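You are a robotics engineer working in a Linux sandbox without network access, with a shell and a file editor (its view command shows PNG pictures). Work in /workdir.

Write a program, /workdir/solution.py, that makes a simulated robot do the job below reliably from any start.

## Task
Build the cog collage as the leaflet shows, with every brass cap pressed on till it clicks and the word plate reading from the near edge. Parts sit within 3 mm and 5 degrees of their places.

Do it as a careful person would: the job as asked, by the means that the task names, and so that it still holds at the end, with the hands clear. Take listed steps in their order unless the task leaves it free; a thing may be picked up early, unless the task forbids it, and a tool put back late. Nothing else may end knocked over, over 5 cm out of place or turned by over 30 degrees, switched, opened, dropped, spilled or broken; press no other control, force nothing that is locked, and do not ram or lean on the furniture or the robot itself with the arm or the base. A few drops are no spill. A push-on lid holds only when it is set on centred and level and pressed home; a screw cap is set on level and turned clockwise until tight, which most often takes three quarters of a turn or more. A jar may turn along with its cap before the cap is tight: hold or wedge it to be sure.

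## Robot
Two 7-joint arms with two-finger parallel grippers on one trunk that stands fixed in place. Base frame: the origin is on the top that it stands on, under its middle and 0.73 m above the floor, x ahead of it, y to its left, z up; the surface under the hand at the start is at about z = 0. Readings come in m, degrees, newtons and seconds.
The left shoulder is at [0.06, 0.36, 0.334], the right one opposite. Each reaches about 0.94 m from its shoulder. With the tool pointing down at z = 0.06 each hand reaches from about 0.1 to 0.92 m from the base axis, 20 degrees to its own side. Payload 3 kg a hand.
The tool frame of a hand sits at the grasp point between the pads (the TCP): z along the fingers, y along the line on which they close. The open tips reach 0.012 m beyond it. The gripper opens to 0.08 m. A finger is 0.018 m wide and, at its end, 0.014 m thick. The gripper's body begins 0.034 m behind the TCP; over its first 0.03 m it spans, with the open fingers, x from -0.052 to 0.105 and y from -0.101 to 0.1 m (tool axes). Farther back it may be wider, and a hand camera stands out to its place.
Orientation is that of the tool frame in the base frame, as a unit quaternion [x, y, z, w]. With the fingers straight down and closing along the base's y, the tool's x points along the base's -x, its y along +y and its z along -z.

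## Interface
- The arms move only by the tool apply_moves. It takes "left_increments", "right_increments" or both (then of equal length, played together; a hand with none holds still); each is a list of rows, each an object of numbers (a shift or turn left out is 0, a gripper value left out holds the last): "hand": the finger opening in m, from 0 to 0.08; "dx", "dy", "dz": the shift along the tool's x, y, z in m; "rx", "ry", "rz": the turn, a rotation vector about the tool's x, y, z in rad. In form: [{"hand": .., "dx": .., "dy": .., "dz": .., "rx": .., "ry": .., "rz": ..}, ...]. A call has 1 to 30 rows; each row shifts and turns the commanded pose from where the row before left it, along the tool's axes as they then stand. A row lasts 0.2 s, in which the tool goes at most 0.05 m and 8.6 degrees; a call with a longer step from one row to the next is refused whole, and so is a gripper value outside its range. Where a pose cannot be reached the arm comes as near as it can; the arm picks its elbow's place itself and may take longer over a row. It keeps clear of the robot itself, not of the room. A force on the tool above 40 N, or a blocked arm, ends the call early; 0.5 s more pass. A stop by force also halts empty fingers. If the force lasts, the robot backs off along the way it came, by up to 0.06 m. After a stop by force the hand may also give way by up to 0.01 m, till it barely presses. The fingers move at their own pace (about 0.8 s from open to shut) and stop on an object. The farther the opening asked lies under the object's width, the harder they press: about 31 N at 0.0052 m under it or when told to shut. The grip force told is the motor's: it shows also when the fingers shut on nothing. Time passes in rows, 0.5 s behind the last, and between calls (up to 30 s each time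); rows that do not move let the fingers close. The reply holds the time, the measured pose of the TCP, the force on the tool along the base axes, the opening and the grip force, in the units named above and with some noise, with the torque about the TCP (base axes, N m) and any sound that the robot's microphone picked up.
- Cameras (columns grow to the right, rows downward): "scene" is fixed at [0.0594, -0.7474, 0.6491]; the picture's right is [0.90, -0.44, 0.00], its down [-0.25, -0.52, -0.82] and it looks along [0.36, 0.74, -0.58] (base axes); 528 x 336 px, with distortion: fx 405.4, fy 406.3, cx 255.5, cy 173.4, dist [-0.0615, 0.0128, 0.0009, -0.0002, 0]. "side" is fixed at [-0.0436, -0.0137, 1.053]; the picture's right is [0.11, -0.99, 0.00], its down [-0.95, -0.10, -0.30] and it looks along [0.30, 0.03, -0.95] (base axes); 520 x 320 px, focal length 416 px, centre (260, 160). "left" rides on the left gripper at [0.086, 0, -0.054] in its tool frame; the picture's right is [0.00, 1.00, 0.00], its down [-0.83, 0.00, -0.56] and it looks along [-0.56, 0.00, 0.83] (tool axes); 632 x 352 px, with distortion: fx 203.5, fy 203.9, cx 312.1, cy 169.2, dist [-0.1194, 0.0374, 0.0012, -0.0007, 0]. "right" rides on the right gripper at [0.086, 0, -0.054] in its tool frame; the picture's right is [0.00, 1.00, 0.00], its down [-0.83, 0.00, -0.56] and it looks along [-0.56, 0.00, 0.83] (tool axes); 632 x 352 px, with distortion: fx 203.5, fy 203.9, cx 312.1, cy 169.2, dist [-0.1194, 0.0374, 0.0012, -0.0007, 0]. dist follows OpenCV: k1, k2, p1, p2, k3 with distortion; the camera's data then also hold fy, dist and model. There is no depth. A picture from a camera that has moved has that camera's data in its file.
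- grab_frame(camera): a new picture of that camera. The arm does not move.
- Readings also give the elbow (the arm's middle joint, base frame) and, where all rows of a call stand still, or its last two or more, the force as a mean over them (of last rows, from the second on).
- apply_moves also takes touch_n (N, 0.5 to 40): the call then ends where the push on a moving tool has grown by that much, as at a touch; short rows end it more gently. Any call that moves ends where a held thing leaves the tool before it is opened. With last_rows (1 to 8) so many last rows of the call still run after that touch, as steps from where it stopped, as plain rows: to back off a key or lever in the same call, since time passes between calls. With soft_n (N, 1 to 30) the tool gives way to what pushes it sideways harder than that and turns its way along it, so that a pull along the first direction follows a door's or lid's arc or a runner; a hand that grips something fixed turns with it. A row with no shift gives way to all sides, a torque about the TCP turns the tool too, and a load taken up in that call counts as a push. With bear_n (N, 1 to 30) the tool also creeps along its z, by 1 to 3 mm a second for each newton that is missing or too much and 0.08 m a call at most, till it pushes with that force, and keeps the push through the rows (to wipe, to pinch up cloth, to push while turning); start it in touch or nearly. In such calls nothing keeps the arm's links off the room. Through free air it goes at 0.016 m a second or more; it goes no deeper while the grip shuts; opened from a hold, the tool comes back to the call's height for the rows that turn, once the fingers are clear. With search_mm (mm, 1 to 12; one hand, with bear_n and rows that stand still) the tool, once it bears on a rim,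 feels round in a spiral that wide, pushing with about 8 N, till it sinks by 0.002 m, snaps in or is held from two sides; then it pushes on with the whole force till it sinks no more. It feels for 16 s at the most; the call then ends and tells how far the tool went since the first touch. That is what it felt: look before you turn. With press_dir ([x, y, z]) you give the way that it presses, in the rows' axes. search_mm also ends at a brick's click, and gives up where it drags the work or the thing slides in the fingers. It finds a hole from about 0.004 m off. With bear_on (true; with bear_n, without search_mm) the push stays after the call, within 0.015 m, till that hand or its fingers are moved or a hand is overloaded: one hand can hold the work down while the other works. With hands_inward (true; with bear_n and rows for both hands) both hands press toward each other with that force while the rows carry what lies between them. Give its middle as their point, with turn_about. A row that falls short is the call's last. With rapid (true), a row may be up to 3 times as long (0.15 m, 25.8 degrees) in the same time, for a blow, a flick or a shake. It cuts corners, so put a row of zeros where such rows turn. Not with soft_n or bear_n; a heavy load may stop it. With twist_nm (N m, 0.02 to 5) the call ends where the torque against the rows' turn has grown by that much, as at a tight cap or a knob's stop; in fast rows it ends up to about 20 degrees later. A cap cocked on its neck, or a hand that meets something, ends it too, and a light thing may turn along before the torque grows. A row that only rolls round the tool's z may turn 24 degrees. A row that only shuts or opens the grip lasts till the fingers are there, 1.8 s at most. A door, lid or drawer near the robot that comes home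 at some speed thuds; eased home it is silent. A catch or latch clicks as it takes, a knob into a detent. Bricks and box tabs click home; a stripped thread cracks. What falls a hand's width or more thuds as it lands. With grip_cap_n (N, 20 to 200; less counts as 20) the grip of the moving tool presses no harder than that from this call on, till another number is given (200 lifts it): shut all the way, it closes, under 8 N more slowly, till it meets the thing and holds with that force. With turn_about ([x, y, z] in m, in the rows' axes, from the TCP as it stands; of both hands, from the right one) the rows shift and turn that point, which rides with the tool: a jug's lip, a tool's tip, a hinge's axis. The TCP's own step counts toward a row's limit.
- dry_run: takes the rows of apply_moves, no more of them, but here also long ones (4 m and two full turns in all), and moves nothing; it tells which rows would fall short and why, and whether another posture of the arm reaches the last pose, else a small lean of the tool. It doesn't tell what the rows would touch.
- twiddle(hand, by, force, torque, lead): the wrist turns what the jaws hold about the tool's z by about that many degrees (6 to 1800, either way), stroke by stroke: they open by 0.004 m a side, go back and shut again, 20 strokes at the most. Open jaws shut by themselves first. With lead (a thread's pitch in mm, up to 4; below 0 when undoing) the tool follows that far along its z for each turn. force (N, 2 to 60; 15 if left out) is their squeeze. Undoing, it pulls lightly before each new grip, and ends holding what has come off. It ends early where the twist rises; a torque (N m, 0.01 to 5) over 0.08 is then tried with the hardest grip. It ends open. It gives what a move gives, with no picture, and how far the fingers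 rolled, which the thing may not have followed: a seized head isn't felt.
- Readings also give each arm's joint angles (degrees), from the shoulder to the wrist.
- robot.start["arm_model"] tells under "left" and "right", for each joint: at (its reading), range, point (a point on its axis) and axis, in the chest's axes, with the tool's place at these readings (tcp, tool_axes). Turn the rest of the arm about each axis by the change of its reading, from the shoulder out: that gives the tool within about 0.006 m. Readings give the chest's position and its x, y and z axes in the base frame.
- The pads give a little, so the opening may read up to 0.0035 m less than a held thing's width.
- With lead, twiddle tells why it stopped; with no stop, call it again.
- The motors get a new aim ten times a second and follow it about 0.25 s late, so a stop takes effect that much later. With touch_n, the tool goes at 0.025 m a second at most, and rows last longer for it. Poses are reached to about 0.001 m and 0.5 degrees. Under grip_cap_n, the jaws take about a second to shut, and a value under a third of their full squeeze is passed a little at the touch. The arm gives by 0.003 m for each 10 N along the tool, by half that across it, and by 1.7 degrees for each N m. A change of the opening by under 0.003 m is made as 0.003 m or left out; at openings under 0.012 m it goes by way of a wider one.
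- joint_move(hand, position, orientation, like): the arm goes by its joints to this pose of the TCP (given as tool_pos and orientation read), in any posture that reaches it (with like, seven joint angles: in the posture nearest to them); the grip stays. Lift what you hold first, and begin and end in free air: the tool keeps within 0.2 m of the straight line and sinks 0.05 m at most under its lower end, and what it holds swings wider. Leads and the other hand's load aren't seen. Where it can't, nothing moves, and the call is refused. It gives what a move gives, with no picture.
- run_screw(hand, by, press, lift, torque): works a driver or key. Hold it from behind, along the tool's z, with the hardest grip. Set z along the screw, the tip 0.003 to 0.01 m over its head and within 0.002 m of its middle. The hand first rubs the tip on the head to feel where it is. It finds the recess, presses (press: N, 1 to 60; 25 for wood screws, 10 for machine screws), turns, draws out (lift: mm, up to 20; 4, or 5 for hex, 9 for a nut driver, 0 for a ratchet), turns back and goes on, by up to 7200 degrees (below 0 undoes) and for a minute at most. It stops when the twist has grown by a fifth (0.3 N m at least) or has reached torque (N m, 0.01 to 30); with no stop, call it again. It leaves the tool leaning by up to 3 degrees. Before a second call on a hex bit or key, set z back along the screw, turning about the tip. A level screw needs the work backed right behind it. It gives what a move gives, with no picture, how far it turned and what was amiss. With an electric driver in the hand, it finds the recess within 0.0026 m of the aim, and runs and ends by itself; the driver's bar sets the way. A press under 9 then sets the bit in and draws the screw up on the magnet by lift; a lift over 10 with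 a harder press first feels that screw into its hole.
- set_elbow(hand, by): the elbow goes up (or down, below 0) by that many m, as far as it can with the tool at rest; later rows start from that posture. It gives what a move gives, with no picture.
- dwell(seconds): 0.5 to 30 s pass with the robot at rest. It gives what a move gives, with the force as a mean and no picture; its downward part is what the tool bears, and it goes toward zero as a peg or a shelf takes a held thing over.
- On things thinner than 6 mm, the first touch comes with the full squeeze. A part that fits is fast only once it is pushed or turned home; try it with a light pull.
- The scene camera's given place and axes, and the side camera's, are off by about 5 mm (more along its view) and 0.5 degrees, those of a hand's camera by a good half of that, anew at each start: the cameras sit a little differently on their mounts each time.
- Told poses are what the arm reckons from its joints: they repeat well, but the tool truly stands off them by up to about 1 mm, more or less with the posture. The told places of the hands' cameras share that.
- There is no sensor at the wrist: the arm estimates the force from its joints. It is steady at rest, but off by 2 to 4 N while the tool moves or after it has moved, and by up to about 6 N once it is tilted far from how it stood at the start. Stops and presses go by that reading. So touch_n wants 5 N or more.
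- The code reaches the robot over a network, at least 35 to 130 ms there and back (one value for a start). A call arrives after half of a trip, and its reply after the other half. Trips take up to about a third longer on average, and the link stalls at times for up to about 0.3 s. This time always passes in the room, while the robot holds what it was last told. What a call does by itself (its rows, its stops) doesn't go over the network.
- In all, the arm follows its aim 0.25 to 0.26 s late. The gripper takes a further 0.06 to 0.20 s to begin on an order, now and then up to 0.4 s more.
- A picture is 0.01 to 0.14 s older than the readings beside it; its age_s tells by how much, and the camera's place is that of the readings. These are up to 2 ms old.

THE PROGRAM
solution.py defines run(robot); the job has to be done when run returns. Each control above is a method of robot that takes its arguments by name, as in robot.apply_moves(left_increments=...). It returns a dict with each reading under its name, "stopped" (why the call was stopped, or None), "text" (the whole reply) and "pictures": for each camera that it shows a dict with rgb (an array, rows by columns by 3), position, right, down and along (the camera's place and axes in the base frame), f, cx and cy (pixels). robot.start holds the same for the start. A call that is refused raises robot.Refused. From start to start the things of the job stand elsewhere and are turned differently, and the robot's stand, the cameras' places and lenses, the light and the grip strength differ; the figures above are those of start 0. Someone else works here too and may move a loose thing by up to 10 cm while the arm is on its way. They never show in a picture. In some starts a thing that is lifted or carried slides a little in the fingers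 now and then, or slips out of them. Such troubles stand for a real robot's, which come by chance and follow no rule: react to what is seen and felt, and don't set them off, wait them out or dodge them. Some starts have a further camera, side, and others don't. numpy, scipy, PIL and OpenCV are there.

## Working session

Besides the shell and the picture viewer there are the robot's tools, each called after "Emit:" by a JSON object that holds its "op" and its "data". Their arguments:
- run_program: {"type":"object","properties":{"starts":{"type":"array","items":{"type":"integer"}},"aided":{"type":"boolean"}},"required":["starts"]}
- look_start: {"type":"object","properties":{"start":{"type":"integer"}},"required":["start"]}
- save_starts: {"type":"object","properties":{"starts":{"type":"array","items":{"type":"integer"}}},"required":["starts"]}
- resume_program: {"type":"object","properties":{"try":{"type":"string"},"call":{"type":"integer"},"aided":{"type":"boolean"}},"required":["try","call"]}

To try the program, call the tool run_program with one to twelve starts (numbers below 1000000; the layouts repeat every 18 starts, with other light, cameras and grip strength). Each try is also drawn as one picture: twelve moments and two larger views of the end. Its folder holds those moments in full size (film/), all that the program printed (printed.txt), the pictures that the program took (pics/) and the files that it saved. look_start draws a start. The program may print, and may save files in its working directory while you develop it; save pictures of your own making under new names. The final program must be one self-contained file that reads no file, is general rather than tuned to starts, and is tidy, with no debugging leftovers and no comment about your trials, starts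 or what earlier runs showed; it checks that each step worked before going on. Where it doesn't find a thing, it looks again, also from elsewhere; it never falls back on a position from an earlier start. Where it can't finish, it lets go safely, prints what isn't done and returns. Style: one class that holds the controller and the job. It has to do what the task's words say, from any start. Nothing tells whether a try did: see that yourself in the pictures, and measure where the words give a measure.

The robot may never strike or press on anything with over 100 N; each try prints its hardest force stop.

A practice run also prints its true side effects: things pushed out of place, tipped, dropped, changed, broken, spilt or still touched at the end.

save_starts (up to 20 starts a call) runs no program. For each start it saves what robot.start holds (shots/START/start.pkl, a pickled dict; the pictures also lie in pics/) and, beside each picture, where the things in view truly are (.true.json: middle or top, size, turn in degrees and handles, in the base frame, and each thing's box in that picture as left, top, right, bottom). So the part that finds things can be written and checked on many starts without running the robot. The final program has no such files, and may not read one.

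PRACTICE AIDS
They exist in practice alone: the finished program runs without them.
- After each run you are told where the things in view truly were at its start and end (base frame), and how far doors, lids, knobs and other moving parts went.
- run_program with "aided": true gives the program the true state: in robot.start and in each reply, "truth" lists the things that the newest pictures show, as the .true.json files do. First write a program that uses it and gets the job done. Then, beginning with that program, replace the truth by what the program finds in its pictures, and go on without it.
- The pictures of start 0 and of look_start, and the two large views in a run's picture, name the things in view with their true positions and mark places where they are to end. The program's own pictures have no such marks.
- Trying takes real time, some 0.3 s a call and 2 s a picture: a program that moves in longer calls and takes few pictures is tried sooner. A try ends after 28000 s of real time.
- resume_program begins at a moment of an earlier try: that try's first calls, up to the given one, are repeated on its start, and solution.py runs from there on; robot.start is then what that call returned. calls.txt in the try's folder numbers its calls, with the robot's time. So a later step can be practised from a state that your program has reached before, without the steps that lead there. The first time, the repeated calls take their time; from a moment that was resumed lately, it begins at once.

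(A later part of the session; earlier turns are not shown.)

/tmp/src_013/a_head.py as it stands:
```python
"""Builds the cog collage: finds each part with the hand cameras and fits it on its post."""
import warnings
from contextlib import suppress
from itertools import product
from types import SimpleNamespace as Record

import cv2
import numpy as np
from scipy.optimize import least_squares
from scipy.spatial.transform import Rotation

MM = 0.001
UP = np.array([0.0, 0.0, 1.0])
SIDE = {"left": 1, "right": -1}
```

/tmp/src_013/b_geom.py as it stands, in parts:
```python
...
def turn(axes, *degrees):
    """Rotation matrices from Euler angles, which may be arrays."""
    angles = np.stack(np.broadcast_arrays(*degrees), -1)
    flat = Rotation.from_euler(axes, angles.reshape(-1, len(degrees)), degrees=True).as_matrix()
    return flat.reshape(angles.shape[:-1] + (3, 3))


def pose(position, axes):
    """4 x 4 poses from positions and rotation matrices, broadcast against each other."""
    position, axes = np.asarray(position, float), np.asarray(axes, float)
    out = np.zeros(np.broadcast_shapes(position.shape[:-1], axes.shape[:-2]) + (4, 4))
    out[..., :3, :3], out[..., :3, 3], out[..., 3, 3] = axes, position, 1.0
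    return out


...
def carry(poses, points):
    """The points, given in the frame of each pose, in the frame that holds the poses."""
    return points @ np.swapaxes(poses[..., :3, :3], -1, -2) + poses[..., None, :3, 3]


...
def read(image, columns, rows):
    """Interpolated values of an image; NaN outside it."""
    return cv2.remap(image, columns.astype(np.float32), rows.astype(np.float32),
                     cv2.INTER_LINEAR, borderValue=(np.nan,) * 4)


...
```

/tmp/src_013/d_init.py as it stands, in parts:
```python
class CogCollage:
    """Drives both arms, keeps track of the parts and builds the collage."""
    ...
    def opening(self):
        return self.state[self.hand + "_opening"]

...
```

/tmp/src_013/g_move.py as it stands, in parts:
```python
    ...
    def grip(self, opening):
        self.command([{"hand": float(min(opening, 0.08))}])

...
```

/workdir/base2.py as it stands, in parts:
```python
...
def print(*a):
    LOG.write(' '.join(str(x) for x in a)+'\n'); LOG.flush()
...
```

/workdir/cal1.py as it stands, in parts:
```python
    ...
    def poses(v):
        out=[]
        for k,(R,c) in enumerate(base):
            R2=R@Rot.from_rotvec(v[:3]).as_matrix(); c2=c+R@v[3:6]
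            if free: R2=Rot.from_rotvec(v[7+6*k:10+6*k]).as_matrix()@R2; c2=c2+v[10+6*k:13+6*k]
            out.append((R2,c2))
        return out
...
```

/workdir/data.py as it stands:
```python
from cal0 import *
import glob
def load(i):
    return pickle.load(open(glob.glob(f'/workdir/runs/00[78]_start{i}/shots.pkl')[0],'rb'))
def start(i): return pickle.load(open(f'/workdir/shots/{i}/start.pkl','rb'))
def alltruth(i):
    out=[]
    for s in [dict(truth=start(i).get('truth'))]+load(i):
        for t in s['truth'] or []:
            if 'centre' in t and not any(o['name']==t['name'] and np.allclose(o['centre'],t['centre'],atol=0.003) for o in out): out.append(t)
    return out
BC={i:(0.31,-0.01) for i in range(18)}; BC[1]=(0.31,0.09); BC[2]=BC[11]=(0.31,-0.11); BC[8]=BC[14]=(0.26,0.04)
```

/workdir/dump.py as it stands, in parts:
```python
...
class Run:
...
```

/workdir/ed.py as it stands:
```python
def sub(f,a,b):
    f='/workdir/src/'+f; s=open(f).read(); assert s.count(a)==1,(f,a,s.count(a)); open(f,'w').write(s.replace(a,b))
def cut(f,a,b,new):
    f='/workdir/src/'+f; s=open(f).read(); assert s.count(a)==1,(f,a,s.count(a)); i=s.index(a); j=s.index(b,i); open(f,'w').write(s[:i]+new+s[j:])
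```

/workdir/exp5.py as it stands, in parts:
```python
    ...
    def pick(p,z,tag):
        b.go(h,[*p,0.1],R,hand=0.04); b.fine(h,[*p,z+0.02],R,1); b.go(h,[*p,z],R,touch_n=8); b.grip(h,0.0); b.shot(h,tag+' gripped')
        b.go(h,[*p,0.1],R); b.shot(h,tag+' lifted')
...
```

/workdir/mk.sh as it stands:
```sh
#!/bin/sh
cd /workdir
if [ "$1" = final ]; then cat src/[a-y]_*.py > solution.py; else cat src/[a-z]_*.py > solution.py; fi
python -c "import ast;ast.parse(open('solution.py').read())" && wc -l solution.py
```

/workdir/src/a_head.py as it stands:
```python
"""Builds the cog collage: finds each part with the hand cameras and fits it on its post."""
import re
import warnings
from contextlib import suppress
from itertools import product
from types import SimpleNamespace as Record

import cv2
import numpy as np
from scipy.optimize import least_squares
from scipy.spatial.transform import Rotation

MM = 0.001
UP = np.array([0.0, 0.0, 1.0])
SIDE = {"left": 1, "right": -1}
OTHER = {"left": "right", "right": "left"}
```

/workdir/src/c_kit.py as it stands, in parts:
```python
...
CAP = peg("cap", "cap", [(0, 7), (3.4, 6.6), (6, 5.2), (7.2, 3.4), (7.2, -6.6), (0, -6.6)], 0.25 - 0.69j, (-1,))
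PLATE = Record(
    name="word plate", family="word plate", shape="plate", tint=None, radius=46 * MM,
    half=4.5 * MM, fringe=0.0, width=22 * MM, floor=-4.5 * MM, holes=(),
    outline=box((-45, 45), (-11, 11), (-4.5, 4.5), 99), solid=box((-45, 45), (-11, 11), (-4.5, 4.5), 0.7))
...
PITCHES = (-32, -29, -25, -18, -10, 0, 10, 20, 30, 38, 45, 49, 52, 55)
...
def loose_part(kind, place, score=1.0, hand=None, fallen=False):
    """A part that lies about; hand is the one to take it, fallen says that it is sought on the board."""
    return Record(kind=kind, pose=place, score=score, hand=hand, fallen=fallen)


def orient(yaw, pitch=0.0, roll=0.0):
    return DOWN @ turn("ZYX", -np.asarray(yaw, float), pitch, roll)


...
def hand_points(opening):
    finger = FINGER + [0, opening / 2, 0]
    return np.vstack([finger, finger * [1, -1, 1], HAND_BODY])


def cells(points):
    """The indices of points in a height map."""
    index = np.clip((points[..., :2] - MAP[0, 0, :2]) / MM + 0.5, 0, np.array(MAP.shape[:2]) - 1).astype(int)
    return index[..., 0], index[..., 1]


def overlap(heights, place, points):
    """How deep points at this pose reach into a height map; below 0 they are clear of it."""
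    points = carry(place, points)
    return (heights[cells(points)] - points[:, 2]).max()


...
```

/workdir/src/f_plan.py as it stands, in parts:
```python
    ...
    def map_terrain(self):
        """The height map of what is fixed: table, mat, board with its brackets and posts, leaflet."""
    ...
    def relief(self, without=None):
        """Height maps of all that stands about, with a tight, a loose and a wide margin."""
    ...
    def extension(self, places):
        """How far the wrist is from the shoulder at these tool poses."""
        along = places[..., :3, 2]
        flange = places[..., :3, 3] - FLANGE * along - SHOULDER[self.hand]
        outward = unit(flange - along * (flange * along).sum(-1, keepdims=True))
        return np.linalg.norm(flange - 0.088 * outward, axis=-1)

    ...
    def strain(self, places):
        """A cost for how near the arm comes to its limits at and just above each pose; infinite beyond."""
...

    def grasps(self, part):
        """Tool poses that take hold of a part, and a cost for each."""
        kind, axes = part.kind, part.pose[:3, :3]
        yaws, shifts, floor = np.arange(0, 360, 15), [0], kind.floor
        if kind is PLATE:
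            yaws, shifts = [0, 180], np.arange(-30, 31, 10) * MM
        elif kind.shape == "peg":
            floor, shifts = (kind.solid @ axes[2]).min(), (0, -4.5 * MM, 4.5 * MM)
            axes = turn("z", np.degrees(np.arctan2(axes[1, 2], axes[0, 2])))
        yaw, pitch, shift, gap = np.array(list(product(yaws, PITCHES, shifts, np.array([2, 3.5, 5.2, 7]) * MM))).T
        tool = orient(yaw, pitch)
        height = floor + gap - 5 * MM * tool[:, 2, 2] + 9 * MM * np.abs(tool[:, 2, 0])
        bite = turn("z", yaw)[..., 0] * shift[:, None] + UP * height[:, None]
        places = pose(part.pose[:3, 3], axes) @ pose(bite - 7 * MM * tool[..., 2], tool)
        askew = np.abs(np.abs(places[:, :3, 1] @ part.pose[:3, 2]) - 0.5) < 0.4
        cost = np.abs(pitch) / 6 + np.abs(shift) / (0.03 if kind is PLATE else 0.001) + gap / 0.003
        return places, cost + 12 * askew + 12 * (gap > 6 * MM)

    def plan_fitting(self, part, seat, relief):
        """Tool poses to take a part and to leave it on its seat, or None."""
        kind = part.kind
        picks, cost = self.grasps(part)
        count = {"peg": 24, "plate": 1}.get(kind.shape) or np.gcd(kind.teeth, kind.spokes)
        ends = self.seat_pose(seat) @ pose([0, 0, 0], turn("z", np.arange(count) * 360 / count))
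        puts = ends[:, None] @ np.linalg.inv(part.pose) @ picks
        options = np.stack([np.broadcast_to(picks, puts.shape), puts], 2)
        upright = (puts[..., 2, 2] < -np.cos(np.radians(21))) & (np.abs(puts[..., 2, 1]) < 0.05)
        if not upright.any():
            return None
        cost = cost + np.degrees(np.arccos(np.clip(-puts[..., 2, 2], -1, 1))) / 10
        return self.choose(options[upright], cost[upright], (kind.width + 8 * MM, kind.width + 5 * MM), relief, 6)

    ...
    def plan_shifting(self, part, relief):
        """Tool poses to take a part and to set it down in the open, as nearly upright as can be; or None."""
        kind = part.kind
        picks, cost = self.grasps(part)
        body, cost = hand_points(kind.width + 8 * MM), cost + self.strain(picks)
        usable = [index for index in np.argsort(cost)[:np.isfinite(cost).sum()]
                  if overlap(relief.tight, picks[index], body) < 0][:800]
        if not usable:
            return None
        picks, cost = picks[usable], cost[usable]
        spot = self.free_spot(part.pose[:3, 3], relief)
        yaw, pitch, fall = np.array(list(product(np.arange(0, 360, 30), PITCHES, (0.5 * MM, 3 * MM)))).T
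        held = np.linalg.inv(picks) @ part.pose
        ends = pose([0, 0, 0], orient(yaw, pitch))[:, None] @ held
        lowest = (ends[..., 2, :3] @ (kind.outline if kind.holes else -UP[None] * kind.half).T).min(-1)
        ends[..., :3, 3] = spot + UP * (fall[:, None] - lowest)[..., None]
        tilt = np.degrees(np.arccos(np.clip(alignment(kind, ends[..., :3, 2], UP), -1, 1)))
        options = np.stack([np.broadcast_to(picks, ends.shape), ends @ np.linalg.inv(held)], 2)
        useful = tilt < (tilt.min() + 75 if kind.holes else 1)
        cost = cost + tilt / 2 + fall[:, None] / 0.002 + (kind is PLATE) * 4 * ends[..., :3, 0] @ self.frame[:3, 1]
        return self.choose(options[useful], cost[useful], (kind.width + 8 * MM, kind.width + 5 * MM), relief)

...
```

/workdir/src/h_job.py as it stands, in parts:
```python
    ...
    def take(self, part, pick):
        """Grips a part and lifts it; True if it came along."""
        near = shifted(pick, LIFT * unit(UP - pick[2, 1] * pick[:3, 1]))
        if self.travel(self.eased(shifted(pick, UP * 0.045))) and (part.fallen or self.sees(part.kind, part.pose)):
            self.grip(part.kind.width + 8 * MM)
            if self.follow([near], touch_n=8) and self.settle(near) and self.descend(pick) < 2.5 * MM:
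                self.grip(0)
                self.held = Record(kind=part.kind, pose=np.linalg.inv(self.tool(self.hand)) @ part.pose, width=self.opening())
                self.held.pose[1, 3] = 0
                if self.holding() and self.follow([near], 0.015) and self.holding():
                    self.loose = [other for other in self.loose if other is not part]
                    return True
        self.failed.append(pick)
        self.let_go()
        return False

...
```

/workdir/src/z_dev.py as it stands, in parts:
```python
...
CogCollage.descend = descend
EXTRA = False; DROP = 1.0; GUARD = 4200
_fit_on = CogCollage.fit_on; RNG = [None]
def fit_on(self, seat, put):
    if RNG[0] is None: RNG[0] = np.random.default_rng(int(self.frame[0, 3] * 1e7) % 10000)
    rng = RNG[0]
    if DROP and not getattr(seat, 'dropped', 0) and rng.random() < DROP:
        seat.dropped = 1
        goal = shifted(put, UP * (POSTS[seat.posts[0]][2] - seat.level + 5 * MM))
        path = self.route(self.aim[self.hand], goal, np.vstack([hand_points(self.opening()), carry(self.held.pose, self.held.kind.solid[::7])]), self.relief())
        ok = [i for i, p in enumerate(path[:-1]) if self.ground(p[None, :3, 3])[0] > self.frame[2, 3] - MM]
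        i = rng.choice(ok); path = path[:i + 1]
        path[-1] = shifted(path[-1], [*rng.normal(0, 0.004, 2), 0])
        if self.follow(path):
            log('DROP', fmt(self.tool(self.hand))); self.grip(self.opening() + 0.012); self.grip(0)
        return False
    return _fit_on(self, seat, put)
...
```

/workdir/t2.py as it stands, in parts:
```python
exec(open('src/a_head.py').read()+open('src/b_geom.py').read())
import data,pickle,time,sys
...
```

```bash
cd /workdir && cat > t10.py <<'E'
import glob,sys,os
os.chdir('/tmp'); sys.path.insert(0,'/workdir')
exec(''.join(open(f).read() for f in sorted(glob.glob('/workdir/src/[a-z]_*.py'))))
import data, kin
warnings.simplefilter('ignore')
class Kin:
    class Refused(Exception): pass
    def __init__(s,st): s.start=st
j=CogCollage(Kin(data.start(5)))
j.board,j.mount,j.bare,j.mat,j.grey=pickle.load(open(f'/tmp/su5.pkl','rb')); j.frame=j.board['right']; j.mat=np.array([[-.114,-.399],[.194,.399]]); j.map_terrain()
for P in (pose([.172,.376,.007],np.eye(3)),pose([.154,.286,.0072],turn('y',90)),pose([.156,.279,.007],np.eye(3)),pose([.186,.342,.007],np.eye(3))):
  for j.hand in ('left','right'):
    p=loose_part(CAP,P); R=j.relief(p); print(j.hand,fmt(P))
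    picks,cost=j.grasps(p); body=hand_points(p.kind.width+.008); cost=cost+j.strain(picks)
    picks,cost=picks[np.isfinite(cost)],cost[np.isfinite(cost)]
    ov=np.array([overlap(R.tight,q,body) for q in picks]); w=j.extension(picks)
    for k in np.lexsort((cost,np.maximum(ov,0)))[:4]:
        Q=carry(picks[k],body); b=(R.tight[cells(Q)]-Q[:,2]).argmax(); print('   ',fmt(picks[k]),'c%.1f'%cost[k],(w[k]*1e3).round(),ov[k].round(4),(body[b]*1e3).round(),(Q[b]*1e3).round(),(ov<0).sum())
E
OMP_NUM_THREADS=1 python t10.py; python - <<'E'
from dump import *
for n in ('013_start5','013_start13','012_start32','012_start26','011_start0'):
    r=Run(n); print(n,(carry(r.j.frame,np.c_[r.j.mat,[0,0]])*1e3).round(1).ravel())
E
```

```text
left P(172.0 376.0 7.0|yaw0 tilt0)
    T(180.9 381.1 21.7|30 55 0) c29.1 266.0 0.0006 [ -9. -28.   5.] [196. 358.  11.] 0
    T(180.9 381.1 19.9|30 55 0) c16.4 267.0 0.0024 [ -9. -28.   5.] [196. 358.   9.] 0
    T(181.7 378.6 21.9|15 52 0) c29.6 259.0 0.0032 [-52. -16. -45.] [251. 381.   9.] 0
    T(182.0 376.0 21.9|-0 52 0) c29.7 259.0 0.0032 [-52. -16. -45.] [249. 360.   9.] 0
right P(172.0 376.0 7.0|yaw0 tilt0)
    T(180.2 376.0 22.3|180 -32 0) c27.5 695.0 -0.0013 [ 96. -13. -49.] [288. 389.  13.] 1
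    T(180.2 376.0 20.5|180 -32 0) c15.0 695.0 0.0005 [ 96. -13. -49.] [288. 389.  11.] 1
    T(180.2 376.0 18.8|180 -32 0) c14.4 696.0 0.0022 [ 96. -13. -49.] [288. 389.  10.] 1
    T(180.2 376.0 17.3|180 -32 0) c13.9 696.0 0.0037 [ 96. -13. -49.] [288. 389.   8.] 1
left P(154.0 286.0 7.2|yaw0 tilt90)
    T(156.6 276.1 17.8|-75 55 0) c16.2 265.0 -0.0005 [-52. -16. -45.] [158. 208.   1.] 9
    T(156.6 276.1 19.5|-75 55 0) c16.8 264.0 -0.0022 [-52. -16. -45.] [158. 208.   3.] 9
    T(156.6 276.3 16.5|-75 52 0) c17.0 254.0 -0.0015 [-9. 11. 12.] [166. 283.   2.] 9
    T(156.6 276.3 18.0|-75 52 0) c17.7 253.0 -0.003 [-9. 11. 12.] [166. 283.   3.] 9
right P(154.0 286.0 7.2|yaw0 tilt90)
    T(159.6 280.4 16.9|135 -29 0) c23.7 531.0 -0.0014 [ 96. -18. -49.] [248. 217.  13.] 26
    T(160.8 282.1 16.9|150 -29 0) c23.7 552.0 -0.0014 [ 96. -18. -49.] [263. 244.  13.] 26
    T(157.9 279.2 16.9|120 -29 0) c24.0 516.0 -0.0014 [ 96. -18. -49.] [227. 195.  13.] 26
    T(161.6 284.0 16.9|165 -29 0) c24.1 576.0 -0.0014 [ 96. -18. -49.] [270. 273.  13.] 26
left P(156.0 279.0 7.0|yaw0 tilt0)
    T(157.5 273.5 18.2|-75 55 0) c11.4 267.0 -0.0009 [-52. -16. -45.] [159. 205.   1.] 61
    T(157.5 273.5 19.9|-75 55 0) c12.0 266.0 -0.0026 [-52. -16. -45.] [159. 205.   3.] 61
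    T(157.4 273.7 16.9|-75 52 0) c12.1 256.0 -0.0019 [-9. 11. 12.] [167. 280.   2.] 61
    T(157.4 273.7 18.4|-75 52 0) c12.7 255.0 -0.0034 [-9. 11. 12.] [167. 280.   4.] 61
right P(156.0 279.0 7.0|yaw0 tilt0)
    T(158.4 276.6 17.3|135 -29 0) c7.1 527.0 -0.0018 [ 96. -18. -49.] [247. 213.  14.] 123
    T(158.9 277.3 17.3|150 -29 0) c7.1 547.0 -0.0018 [ 96. -18. -49.] [261. 239.  14.] 123
    T(157.7 276.1 17.3|120 -29 0) c7.3 513.0 -0.0018 [ 96. -18. -49.] [227. 192.  14.] 123
    T(159.3 278.1 17.3|165 -29 0) c7.5 570.0 -0.0018 [ 96. -18. -49.] [268. 268.  14.] 123
left P(186.0 342.0 7.0|yaw0 tilt0)
    T(191.3 342.0 22.1|-0 49 0) c25.2 255.0 -0.0005 [-52. -16. -45.] [259. 326.  12.] 3
    T(186.8 341.8 22.1|-15 49 0) c30.5 251.0 -0.0 [-9. 25.  5.] [196. 365.  12.] 3
    T(186.8 342.0 22.1|-0 49 0) c30.6 251.0 -0.0005 [-52. -16. -45.] [255. 326.  12.] 3
    T(195.4 342.0 22.2|-0 45 0) c31.8 243.0 0.0012 [-9. 11.  7.] [197. 353.  11.] 3
right P(186.0 342.0 7.0|yaw0 tilt0)
    T(189.4 342.0 18.8|180 -29 0) c7.6 663.0 -0.0003 [10. 11.  2.] [197. 331.  12.] 15
    T(189.0 342.0 18.6|180 -25 0) c7.9 658.0 -0.0006 [10. 11.  2.] [197. 331.  12.] 15
    T(189.4 342.0 20.5|180 -29 0) c8.2 662.0 -0.002 [10. 11.  2.] [197. 331.  14.] 15
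    T(189.0 342.0 20.3|180 -25 0) c8.5 657.0 -0.0023 [10. 11.  2.] [197. 331.  14.] 15
013_start5 [ 196.4 -407.4   22.5  504.9  388.8   22.5]
013_start13 [ 196.2 -408.2   22.8  503.3  389.6   22.8]
012_start32 [ 146.  -407.2   22.2  452.2  389.9   22.2]
012_start26 [ 144.7 -358.2   23.2  453.9  438.1   23.2]
011_start0 [ 196.3 -409.2   23.1  501.8  389.8   23.1]
```

```bash
cd /workdir && python - <<'E'
from ed import *
cut('f_plan.py','''    def grasps''','''    def plan_fitting''','''    def grasps(self, part, step=15):
        """Tool poses that take hold of a part, so many degrees apart, and a cost for each."""
        kind, axes = part.kind, part.pose[:3, :3]
        yaws, shifts, floor = np.arange(0, 360, step), [0], kind.floor
        if kind is PLATE:
            yaws, shifts = [0, 180], np.arange(-30, 31, 10) * MM
        elif kind.shape == "peg":
            floor, shifts = (kind.solid @ axes[2]).min(), np.array([0, -2, 2, -4.5, 4.5]) * MM
            axes = turn("z", np.degrees(np.arctan2(axes[1, 2], axes[0, 2])))
        yaw, pitch, shift, gap = np.array(list(product(yaws, PITCHES, shifts, np.array([2, 3.5, 5.2, 7]) * MM))).T
        tool = orient(yaw, pitch)
        height = floor + gap - 5 * MM * tool[:, 2, 2] + 9 * MM * np.abs(tool[:, 2, 0])
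        bite = turn("z", yaw)[..., 0] * shift[:, None] + UP * height[:, None]
        places = pose(bite - 7 * MM * tool[..., 2], tool)
        across, _, along = carry(np.linalg.inv(places), UP[None] * (floor + 8 * MM))[:, 0].T
        covered = (np.abs(across) < 9 * MM) & (along < 12 * MM) | (kind is PLATE)
        places = pose(part.pose[:3, 3], axes) @ places
        askew = np.abs(np.abs(places[:, :3, 1] @ part.pose[:3, 2]) - 0.5) < 0.4
        cost = np.abs(pitch) / 6 + np.abs(shift) / (0.03 if kind is PLATE else 0.001) + gap / 0.003
        return places[covered], (cost + 12 * askew + 12 * (gap > 6 * MM))[covered]

''')
sub('f_plan.py','''        picks, cost = self.grasps(part)
        body,''','''        picks, cost = self.grasps(part, 7.5)
        body,''')
E
sed -i 's/picks,cost=j.grasps(p);/picks,cost=j.grasps(p,7.5);/' t10.py; OMP_NUM_THREADS=1 python t10.py
```

```text
left P(172.0 376.0 7.0|yaw0 tilt0)
    T(178.7 379.9 18.2|30 55 0) c13.5 266.0 0.0028 [-10. -29.   2.] [196. 357.   9.] 0
    T(178.7 379.9 16.7|30 55 0) c12.9 267.0 0.0043 [-10. -29.   2.] [196. 357.   7.] 0
    T(175.7 376.5 21.7|7 55 0) c26.7 265.0 0.007 [-52. -16. -45.] [244. 369.   5.] 0
    T(175.6 377.0 21.7|15 55 0) c26.8 265.0 0.007 [-52. -16. -45.] [244. 379.   5.] 0
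right P(172.0 376.0 7.0|yaw0 tilt0)
    T(180.2 376.0 17.3|180 -32 0) c13.9 696.0 0.0037 [ 96. -13. -49.] [288. 389.   8.] 0
    T(180.1 377.1 17.3|-173 -32 0) c14.7 710.0 0.0037 [ 96.   3. -49.] [287. 389.   8.] 0
    T(177.7 375.3 19.9|-8 55 -0) c14.1 705.0 0.0088 [-52. -16. -45.] [242. 351.   3.] 0
    T(177.7 375.3 18.2|-8 55 -0) c13.6 705.0 0.0105 [-52. -16. -45.] [242. 351.   1.] 0
left P(154.0 286.0 7.2|yaw0 tilt90)
    T(156.0 278.5 17.8|-75 55 0) c14.0 263.0 -0.0005 [-52. -16. -45.] [158. 210.   1.] 1
    T(156.0 278.5 16.3|-75 55 0) c13.4 263.0 0.001 [-52. -16. -45.] [158. 210.  -1.] 1
    T(158.2 282.8 19.9|-38 49 -0) c25.8 250.0 0.0017 [-52. -16. -45.] [202. 229.  10.] 1
    T(158.2 282.8 18.2|-38 49 -0) c25.1 251.0 0.0034 [-52. -16. -45.] [202. 229.   8.] 1
right P(154.0 286.0 7.2|yaw0 tilt90)
    T(156.7 283.9 16.9|142 -29 0) c19.5 543.0 -0.0014 [ 96. -18. -49.] [253. 233.  13.] 16
    T(156.7 283.9 18.4|142 -29 0) c20.0 542.0 -0.0029 [ 96. -18. -49.] [253. 233.  15.] 16
    T(158.3 282.7 16.9|142 -29 0) c21.4 542.0 -0.0014 [ 96. -18. -49.] [255. 231.  13.] 16
    T(157.8 282.2 16.9|135 -29 0) c21.4 532.0 -0.0014 [ 96. -18. -49.] [247. 219.  13.] 16
left P(156.0 279.0 7.0|yaw0 tilt0)
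    T(157.5 273.5 18.2|-75 55 0) c11.4 267.0 -0.0009 [-52. -16. -45.] [159. 205.   1.] 55
    T(157.5 273.5 19.9|-75 55 0) c12.0 266.0 -0.0026 [-52. -16. -45.] [159. 205.   3.] 55
    T(157.4 273.7 16.9|-75 52 0) c12.1 256.0 -0.0019 [-9. 11. 12.] [167. 280.   2.] 55
    T(156.7 273.3 18.2|-83 55 -0) c12.2 261.0 -0.0009 [-52. -16. -45.] [150. 205.   1.] 55
right P(156.0 279.0 7.0|yaw0 tilt0)
    T(158.7 276.9 17.3|142 -29 0) c7.1 537.0 -0.0018 [ 96. -18. -49.] [255. 226.  14.] 144
    T(158.4 276.6 17.3|135 -29 0) c7.1 527.0 -0.0018 [ 96. -18. -49.] [247. 213.  14.] 144
    T(158.9 277.3 17.3|150 -29 0) c7.1 547.0 -0.0018 [ 96. -18. -49.] [261. 239.  14.] 144
    T(158.1 276.3 17.3|128 -29 0) c7.2 519.0 -0.0018 [ 96. -18. -49.] [238. 202.  14.] 144
left P(186.0 342.0 7.0|yaw0 tilt0)
    T(189.3 341.6 22.1|-8 49 -0) c27.4 254.0 -0.0005 [-52. -16. -45.] [255. 317.  12.] 3
    T(189.3 342.0 22.1|-0 49 0) c27.6 253.0 -0.0005 [-52. -16. -45.] [257. 326.  12.] 3
    T(189.3 342.4 22.1|8 49 0) c28.0 251.0 -0.0005 [-52. -16. -45.] [259. 335.  12.] 3
    T(191.3 342.0 20.3|-0 49 0) c12.5 256.0 0.0013 [-52. -16. -45.] [259. 326.  11.] 3
right P(186.0 342.0 7.0|yaw0 tilt0)
    T(189.4 342.0 18.8|180 -29 0) c7.6 663.0 -0.0003 [10. 11.  2.] [197. 331.  12.] 24
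    T(189.0 342.0 18.6|180 -25 0) c7.9 658.0 -0.0006 [10. 11.  2.] [197. 331.  12.] 24
    T(187.4 342.0 17.3|180 -29 0) c9.2 662.0 -0.0008 [10. 11. -0.] [196. 331.  13.] 24
    T(187.0 342.0 17.1|180 -25 0) c9.6 657.0 -0.0012 [10. 11. -0.] [196. 331.  13.] 24
```

```bash
cd /workdir && python - <<'E'
from ed import *
sub('f_plan.py','''        picks, cost = self.grasps(part, 7.5)
        body, cost = hand_points(kind.width + 8 * MM), cost + self.strain(picks)
        usable = [index for index in np.argsort(cost)[:np.isfinite(cost).sum()]
                  if overlap(relief.tight, picks[index], body) < 0][:800]
        if not usable:
            return None
        picks, cost = picks[usable], cost[usable]
''','''        picks, cost = self.grasps(part, 7.5)
        if kind.shape == "peg":  # Beside the open fingers' middle, a small part is swept to it as they close.
            aside = pose(np.outer([0, 1, -1], [0, (0.072 - kind.width) / 2, 0]), np.eye(3))
            picks, cost = (picks[:, None] @ aside).reshape(-1, 4, 4), np.add.outer(cost, [0, 12, 12]).ravel()
        cost = cost + self.strain(picks)
        usable = list(islice((index for index in np.argsort(cost)[:np.isfinite(cost).sum()] if overlap(
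            relief.tight, picks[index], hand_points(opening_for(part, picks[index]))) < 0), 800))
        if not usable:
            return None
        picks, cost = picks[usable], cost[usable]
''')
sub('f_plan.py','''        held = np.linalg.inv(picks) @ part.pose
''','''        held = gripped(part, picks)
''')
sub('a_head.py','import product','import islice, product')
sub('c_kit.py','''def cells(points):''','''def opening_for(part, pick):
    """How wide the fingers have to open at this tool pose to pass a part."""
    return part.kind.width + 8 * MM + 2 * abs((part.pose - pick)[:3, 3] @ pick[:3, 1])


def gripped(part, picks):
    """The part's pose in the tool's frame, once the fingers have closed at these tool poses."""
    held = np.linalg.inv(picks) @ part.pose
    held[..., 1, 3] = 0
    return held


def cells(points):''')
sub('h_job.py','self.grip(part.kind.width + 8 * MM)','self.grip(opening_for(part, pick))')
sub('h_job.py','''pose=np.linalg.inv(self.tool(self.hand)) @ part.pose, width=self.opening())
                self.held.pose[1, 3] = 0
''','''pose=gripped(part, self.tool(self.hand)), width=self.opening())
''')
E
OMP_NUM_THREADS=1 python t9.py 5 13 2 3 6 15 1 4 7 > o2.txt & OMP_NUM_THREADS=1 python t9.py 0 8 9 10 11 12 14 16 17 > o1.txt; wait; cat o2.txt o1.txt
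```

```text
start 5   23s
start 13   27s
start 2   24s
start 3   22s
start 6   22s
start 15   31s
start 1   none l word plateP(394.0 296.0 15.5|yaw-120 tilt0) s1.0
  fit r word plateP(394.0 296.0 15.5|yaw-120 tilt0) s1.0 [T(409.0 322.0 28.2|60 0 0) T(252.0 142.2 40.7|90 0 0)]
  24s
start 4   30s
start 7   26s
start 0   15s
start 8   44s
start 9   30s
start 10   18s
start 11   26s
start 12   14s
start 14   28s
start 16   39s
start 17   24s
```

```bash
cd /workdir && python - <<'E'
from ed import *
sub('z_dev.py','EXTRA = False; DROP = 1.0; GUARD = 4200',"EXTRA = False; DROP = {'spacer': 1.0}; GUARD = 2500")
sub('z_dev.py',"rng.random() < DROP:","rng.random() < DROP.get(seat.kind.family, 0):")
E
./mk.sh
```

```text
1446 solution.py
```

Emit:
{"op": "run_program", "data": {"starts": [5,13], "aided": true}}

```text
start 5: the program ran to its end; ended at 2407 s after 1287 calls; force stops 1, the hardest at 40 N; side effects: none; picture: runs/017_start5/film.png
truly, at the start (base frame, m): brown cog middle [0.429, -0.221, 0.018], turned -175.0 degrees; black cog middle [0.228, 0.199, 0.018], turned -32.0 degrees; blue cog middle [0.32, 0.289, 0.018], turned 153.0 degrees; teal cog middle [0.243, -0.24, 0.018], turned -75.0 degrees; short cog spacer middle [0.447, -0.113, 0.016], turned -8.0 degrees; gold cog middle [0.43, 0.19, 0.018], turned 42.0 degrees; short cog spacer middle [0.419, -0.032, 0.016], turned -71.0 degrees; red cog middle [0.31, -0.371, 0.018], turned -169.0 degrees; tall cog spacer middle [0.496, -0.435, 0.008], turned -178.0 degrees; black word plate middle [0.455, 0.06, 0.016], turned -86.0 degrees; brass post cap middle [0.172, 0.376, 0.007], turned 4.0 degrees; brass post cap middle [0.252, 0.33, 0.018], turned -93.0 degrees; brass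 post cap middle [0.305, 0.35, 0.018], turned -90.0 degrees; brass post cap middle [0.415, -0.348, 0.018], turned 44.0 degrees; brass post cap middle [0.393, -0.392, 0.018], turned -163.0 degrees; brass post cap middle [0.475, -0.381, 0.018], turned -146.0 degrees
truly, at the end (base frame, m): brown cog middle [0.332, 0.061, 0.03], turned -150.0 degrees; black cog middle [0.34, -0.049, 0.03], turned -21.0 degrees; blue cog middle [0.294, -0.095, 0.03], turned 120.0 degrees; teal cog middle [0.354, 0.004, 0.04], turned -87.0 degrees; gold cog middle [0.358, -0.094, 0.04], turned 13.0 degrees; red cog middle [0.308, 0.008, 0.05], turned -90.0 degrees; tall cog spacer middle [0.308, 0.007, 0.033], turned -22.0 degrees; black word plate middle [0.252, 0.012, 0.028], turned -90.0 degrees; brass post cap middle [0.308, 0.008, 0.065], turned -53.0 degrees; brass post cap middle [0.332, 0.062, 0.045], turned -115.0 degrees; brass post cap middle [0.354, 0.004, 0.055], turned -166.0 degrees; brass post cap middle [0.294, -0.094, 0.045], turned 92.0 degrees; brass post cap middle [0.34, -0.048, 0.045], turned -116.0 degrees; brass post cap middle [0.358, -0.094, 0.055], turned -98.0 degrees; teal t-shirt middle [0.158, -0.688, 0.022], its own corners (two of the hem, then the upper outer ends) [[0.106, -0.695, 0.005], [0.125, -0.686, 0.002], [0.195, -0.745, 0.001], [0.073, -0.61, 0.001]], the middle of its top edge [0.206, -0.643, 0.002], 23% lying open
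Not done: the tall spacer is not fitted (post: red).
real 2209s cpu 383s sim 2407s calls 1287 pics 330

start 13: the program ran to its end; ended at 2016 s after 1176 calls; force stops 1, the hardest at 40 N; side effects: none; picture: runs/017_start13/film.png
truly, at the start (base frame, m): brown cog middle [0.41, -0.225, 0.018], turned -90.0 degrees; black cog middle [0.28, 0.195, 0.018], turned -73.0 degrees; blue cog middle [0.367, 0.273, 0.018], turned -6.0 degrees; teal cog middle [0.204, -0.245, 0.018], turned 175.0 degrees; short cog spacer middle [0.493, -0.142, 0.016], turned 103.0 degrees; gold cog middle [0.4, 0.195, 0.018], turned -22.0 degrees; short cog spacer middle [0.419, -0.092, 0.016], turned -180.0 degrees; red cog middle [0.32, -0.315, 0.018], turned -5.0 degrees; tall cog spacer middle [0.455, -0.155, 0.021], turned -90.0 degrees; black word plate middle [0.43, 0.029, 0.016], turned -91.0 degrees; brass post cap middle [0.154, 0.286, 0.007], turned 92.0 degrees; brass post cap middle [0.217, 0.217, 0.018], turned -89.0 degrees; brass post cap middle [0.321, 0.306, 0.018], turned 49.0 degrees; brass post cap middle [0.381, -0.313, 0.018], turned -142.0 degrees; brass post cap middle [0.378, -0.371, 0.018], turned -65.0 degrees; brass post cap middle [0.472, -0.317, 0.018], turned 128.0 degrees
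truly, at the end (base frame, m): brown cog middle [0.333, 0.063, 0.03], turned -25.0 degrees; black cog middle [0.34, -0.048, 0.03], turned -90.0 degrees; blue cog middle [0.294, -0.093, 0.03], turned -37.0 degrees; teal cog middle [0.355, 0.005, 0.04], turned -151.0 degrees; gold cog middle [0.358, -0.093, 0.04], turned -67.0 degrees; red cog middle [0.309, 0.009, 0.05], turned 91.0 degrees; tall cog spacer middle [0.308, 0.009, 0.033], turned -18.0 degrees; black word plate middle [0.253, 0.013, 0.028], turned -90.0 degrees; brass post cap middle [0.333, 0.063, 0.045], turned -107.0 degrees; brass post cap middle [0.309, 0.009, 0.065], turned -96.0 degrees; brass post cap middle [0.355, 0.005, 0.055], turned 4.0 degrees; brass post cap middle [0.359, -0.093, 0.055], turned -114.0 degrees; brass post cap middle [0.341, -0.047, 0.045], turned -18.0 degrees; brass post cap middle [0.295, -0.093, 0.045], turned 175.0 degrees; teal t-shirt middle [0.158, -0.688, 0.022], its own corners (two of the hem, then the upper outer ends) [[0.106, -0.695, 0.005], [0.125, -0.686, 0.002], [0.195, -0.745, 0.001], [0.073, -0.61, 0.001]], the middle of its top edge [0.206, -0.643, 0.002], 23% lying open
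real 2041s cpu 355s sim 2016s calls 1176 pics 257
```

```bash
cd /workdir; python rep2.py 017_start5; python rep2.py 017_start13; grep -n "its limit" runs/017_start*/log.txt | cut -c1-330; grep -c DRY runs/017_start*/log.txt
```

```text
81 black: shif
121 black: FIT spot0.83(e-0,-1,-1 t0)
168 blue: FIT spotNone
223 brown: FIT spot0.84(e0,0,-1 t0)
279 short: DROP
317 short: spot0.52(e-1,1,0 t0) shif
354 short: FIT spotNone
404 short: DROP
443 short: spot0.53(e0,0,-1 t180) shif
481 short: FIT spotNone
534 short: shif
572 tallT(393.6 -271.5 24.3|120 -3 0) s1.0: DROP
604 tall: spot0.67(e-2,1,-0 t115) shif
641 tall: FIT spot0.29(e3,-2,-13 t180)
687 tall: spot0.26(e2,-3,-9 t180) shif-N push-N
709 tall: spotNone id0.34/T60(e-1,-1,-11 t180) LOOK
781 short: spot0.38(e-1,4,-14 t180) LOOK
827 short: spot0.42(e-1,4,-14 t180) LOOK
874 short: spot0.41(e-1,4,-14 t180) LOOK
921 short: spot0.39(e-1,4,-14 t180) LOOK
967 short: spot0.44(e-1,4,-14 t180) LOOK
1014 short: spot0.43(e-1,4,-14 t180) LOOK
1060 short: spot0.43(e-1,4,-14 t180) LOOK
1106 short: spot0.44(e-1,4,-14 t180) LOOK
1154 short: spot0.35(e3,-3,-19 t180) LOOK
1201 short: spot0.36(e4,-3,-25 t180) LOOK
1248 short: spot0.39(e2,-3,-23 t180) LOOK
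1296 short: spot0.37(e-1,4,-14 t180) LOOK
1342 short: spot0.37(e-1,3,-14 t180) LOOK STEPFAILED
1388 gold: FIT spot0.73(e-1,-0,-1 t0)
1437 teal: shif
1480 teal: FIT spotNone
1526 red: FORCE FIT spot0.85(e1,0,-0 t0)
1580 cap: FIT
1623 cap: FIT
1670 cap: FIT
1715 cap: shif
1756 cap: FIT
1791 cap: shif
1830 cap: FIT
1866 cap: SLIP fit_on-F
1912 cap: spotNone inspect-F LOOK
1956 cap: FIT
1993 plate: shif-N push
2029 plate: shif
2061 plate: SLIP fit_on-F
2093 plate: spot0.69(e-1,-1,-1 t13) FIT id0.83/T0(e-0,-1,-1 t0) spot0.83(e-0,-1,-1 t0)
48

81 black: FIT spot0.81(e1,-0,-0 t0)
134 blue: FIT spotNone
190 brown: FORCE FIT spot0.86(e1,-0,-0 t0)
246 short: DROP
284 short: spot0.61(e-0,-0,-0 t0) shif
320 short: FIT spotNone
371 short: DROP
409 tall: spot0.35(e2,2,-3 t24) shif
444 tall: shif
477 tallT(370.5 -213.9 22.9|152 4 0) s1.0: FIT spot0.31(e3,-2,-10 t0)
524 tall: spot0.28(e1,-2,-2 t0) shif
558 tall: shif
591 tall: FIT spotNone
640 short: DROP
678 short: spot0.54(e1,0,-0 t0) shif
714 short: FIT spot0.28(e5,0,-13 t0)
761 short: spot0.26(e5,0,-13 t0) shif-N push-N
783 short: spotNone id0.33/T0(e0,0,-0 t0) inspect-F LOOK
855 short: spotNone id0.31/T62(e-7,30,-11 t0) inspect-F LOOK
914 short: spot0.27(e5,1,-13 t0) shif-N push-N
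937 short: spotNone id0.36/T0(e0,0,-0 t0) take-F
979 short: spotNone id0.38/T0(e-0,1,-0 t0) FIT spotNone
1050 gold: FIT spot0.76(e-1,0,-0 t0)
1106 teal: shif
1146 teal: FIT spot0.28(e1,-0,-1 t0)
1192 teal: spot0.3(e2,-0,-1 t0) FIT id0.27/T4(e2,-0,-1 t0) spot0.27(e2,-0,-1 t0)
1245 red: FIT spot0.86(e1,1,-1 t0)
1298 cap: FIT
1341 cap: FIT
1388 cap: FIT
1435 cap: shif take-F
1475 cap: shif take-F
1502 cap: shif take-F
1531 cap: shif take-F
1567 cap: shif
1601 cap: shif
1633 cap: FIT
1668 cap: shif
1709 cap: FIT
1746 cap: FIT
1795 plate: FIT spot0.58(e-0,2,-1 t0)
42
runs/017_start13/log.txt:219:    #144 r 1  T(411.1 -225.0 28.5|105 0 0) o18.8 F [0.2, 0.1, 1.1] q3,4 [7.8, 156.8] t 238.6 STOP stopped in row 1 (right hand): the force on the tool passed its limit at 40 N (the readings are from after the stop); the commande 
runs/017_start5/log.txt:1551:    #891 r 1  T(312.7 -371.1 30.8|-4 20 0) o18.9 F [3.0, 0.7, -0.3] q3,4 [49.9, 165.0] t 1742.0 STOP stopped in row 1 (right hand): the force on the tool passed its limit at 40 N (the readings are from after the stop); the commande 
runs/017_start13/log.txt:17
runs/017_start5/log.txt:0
```

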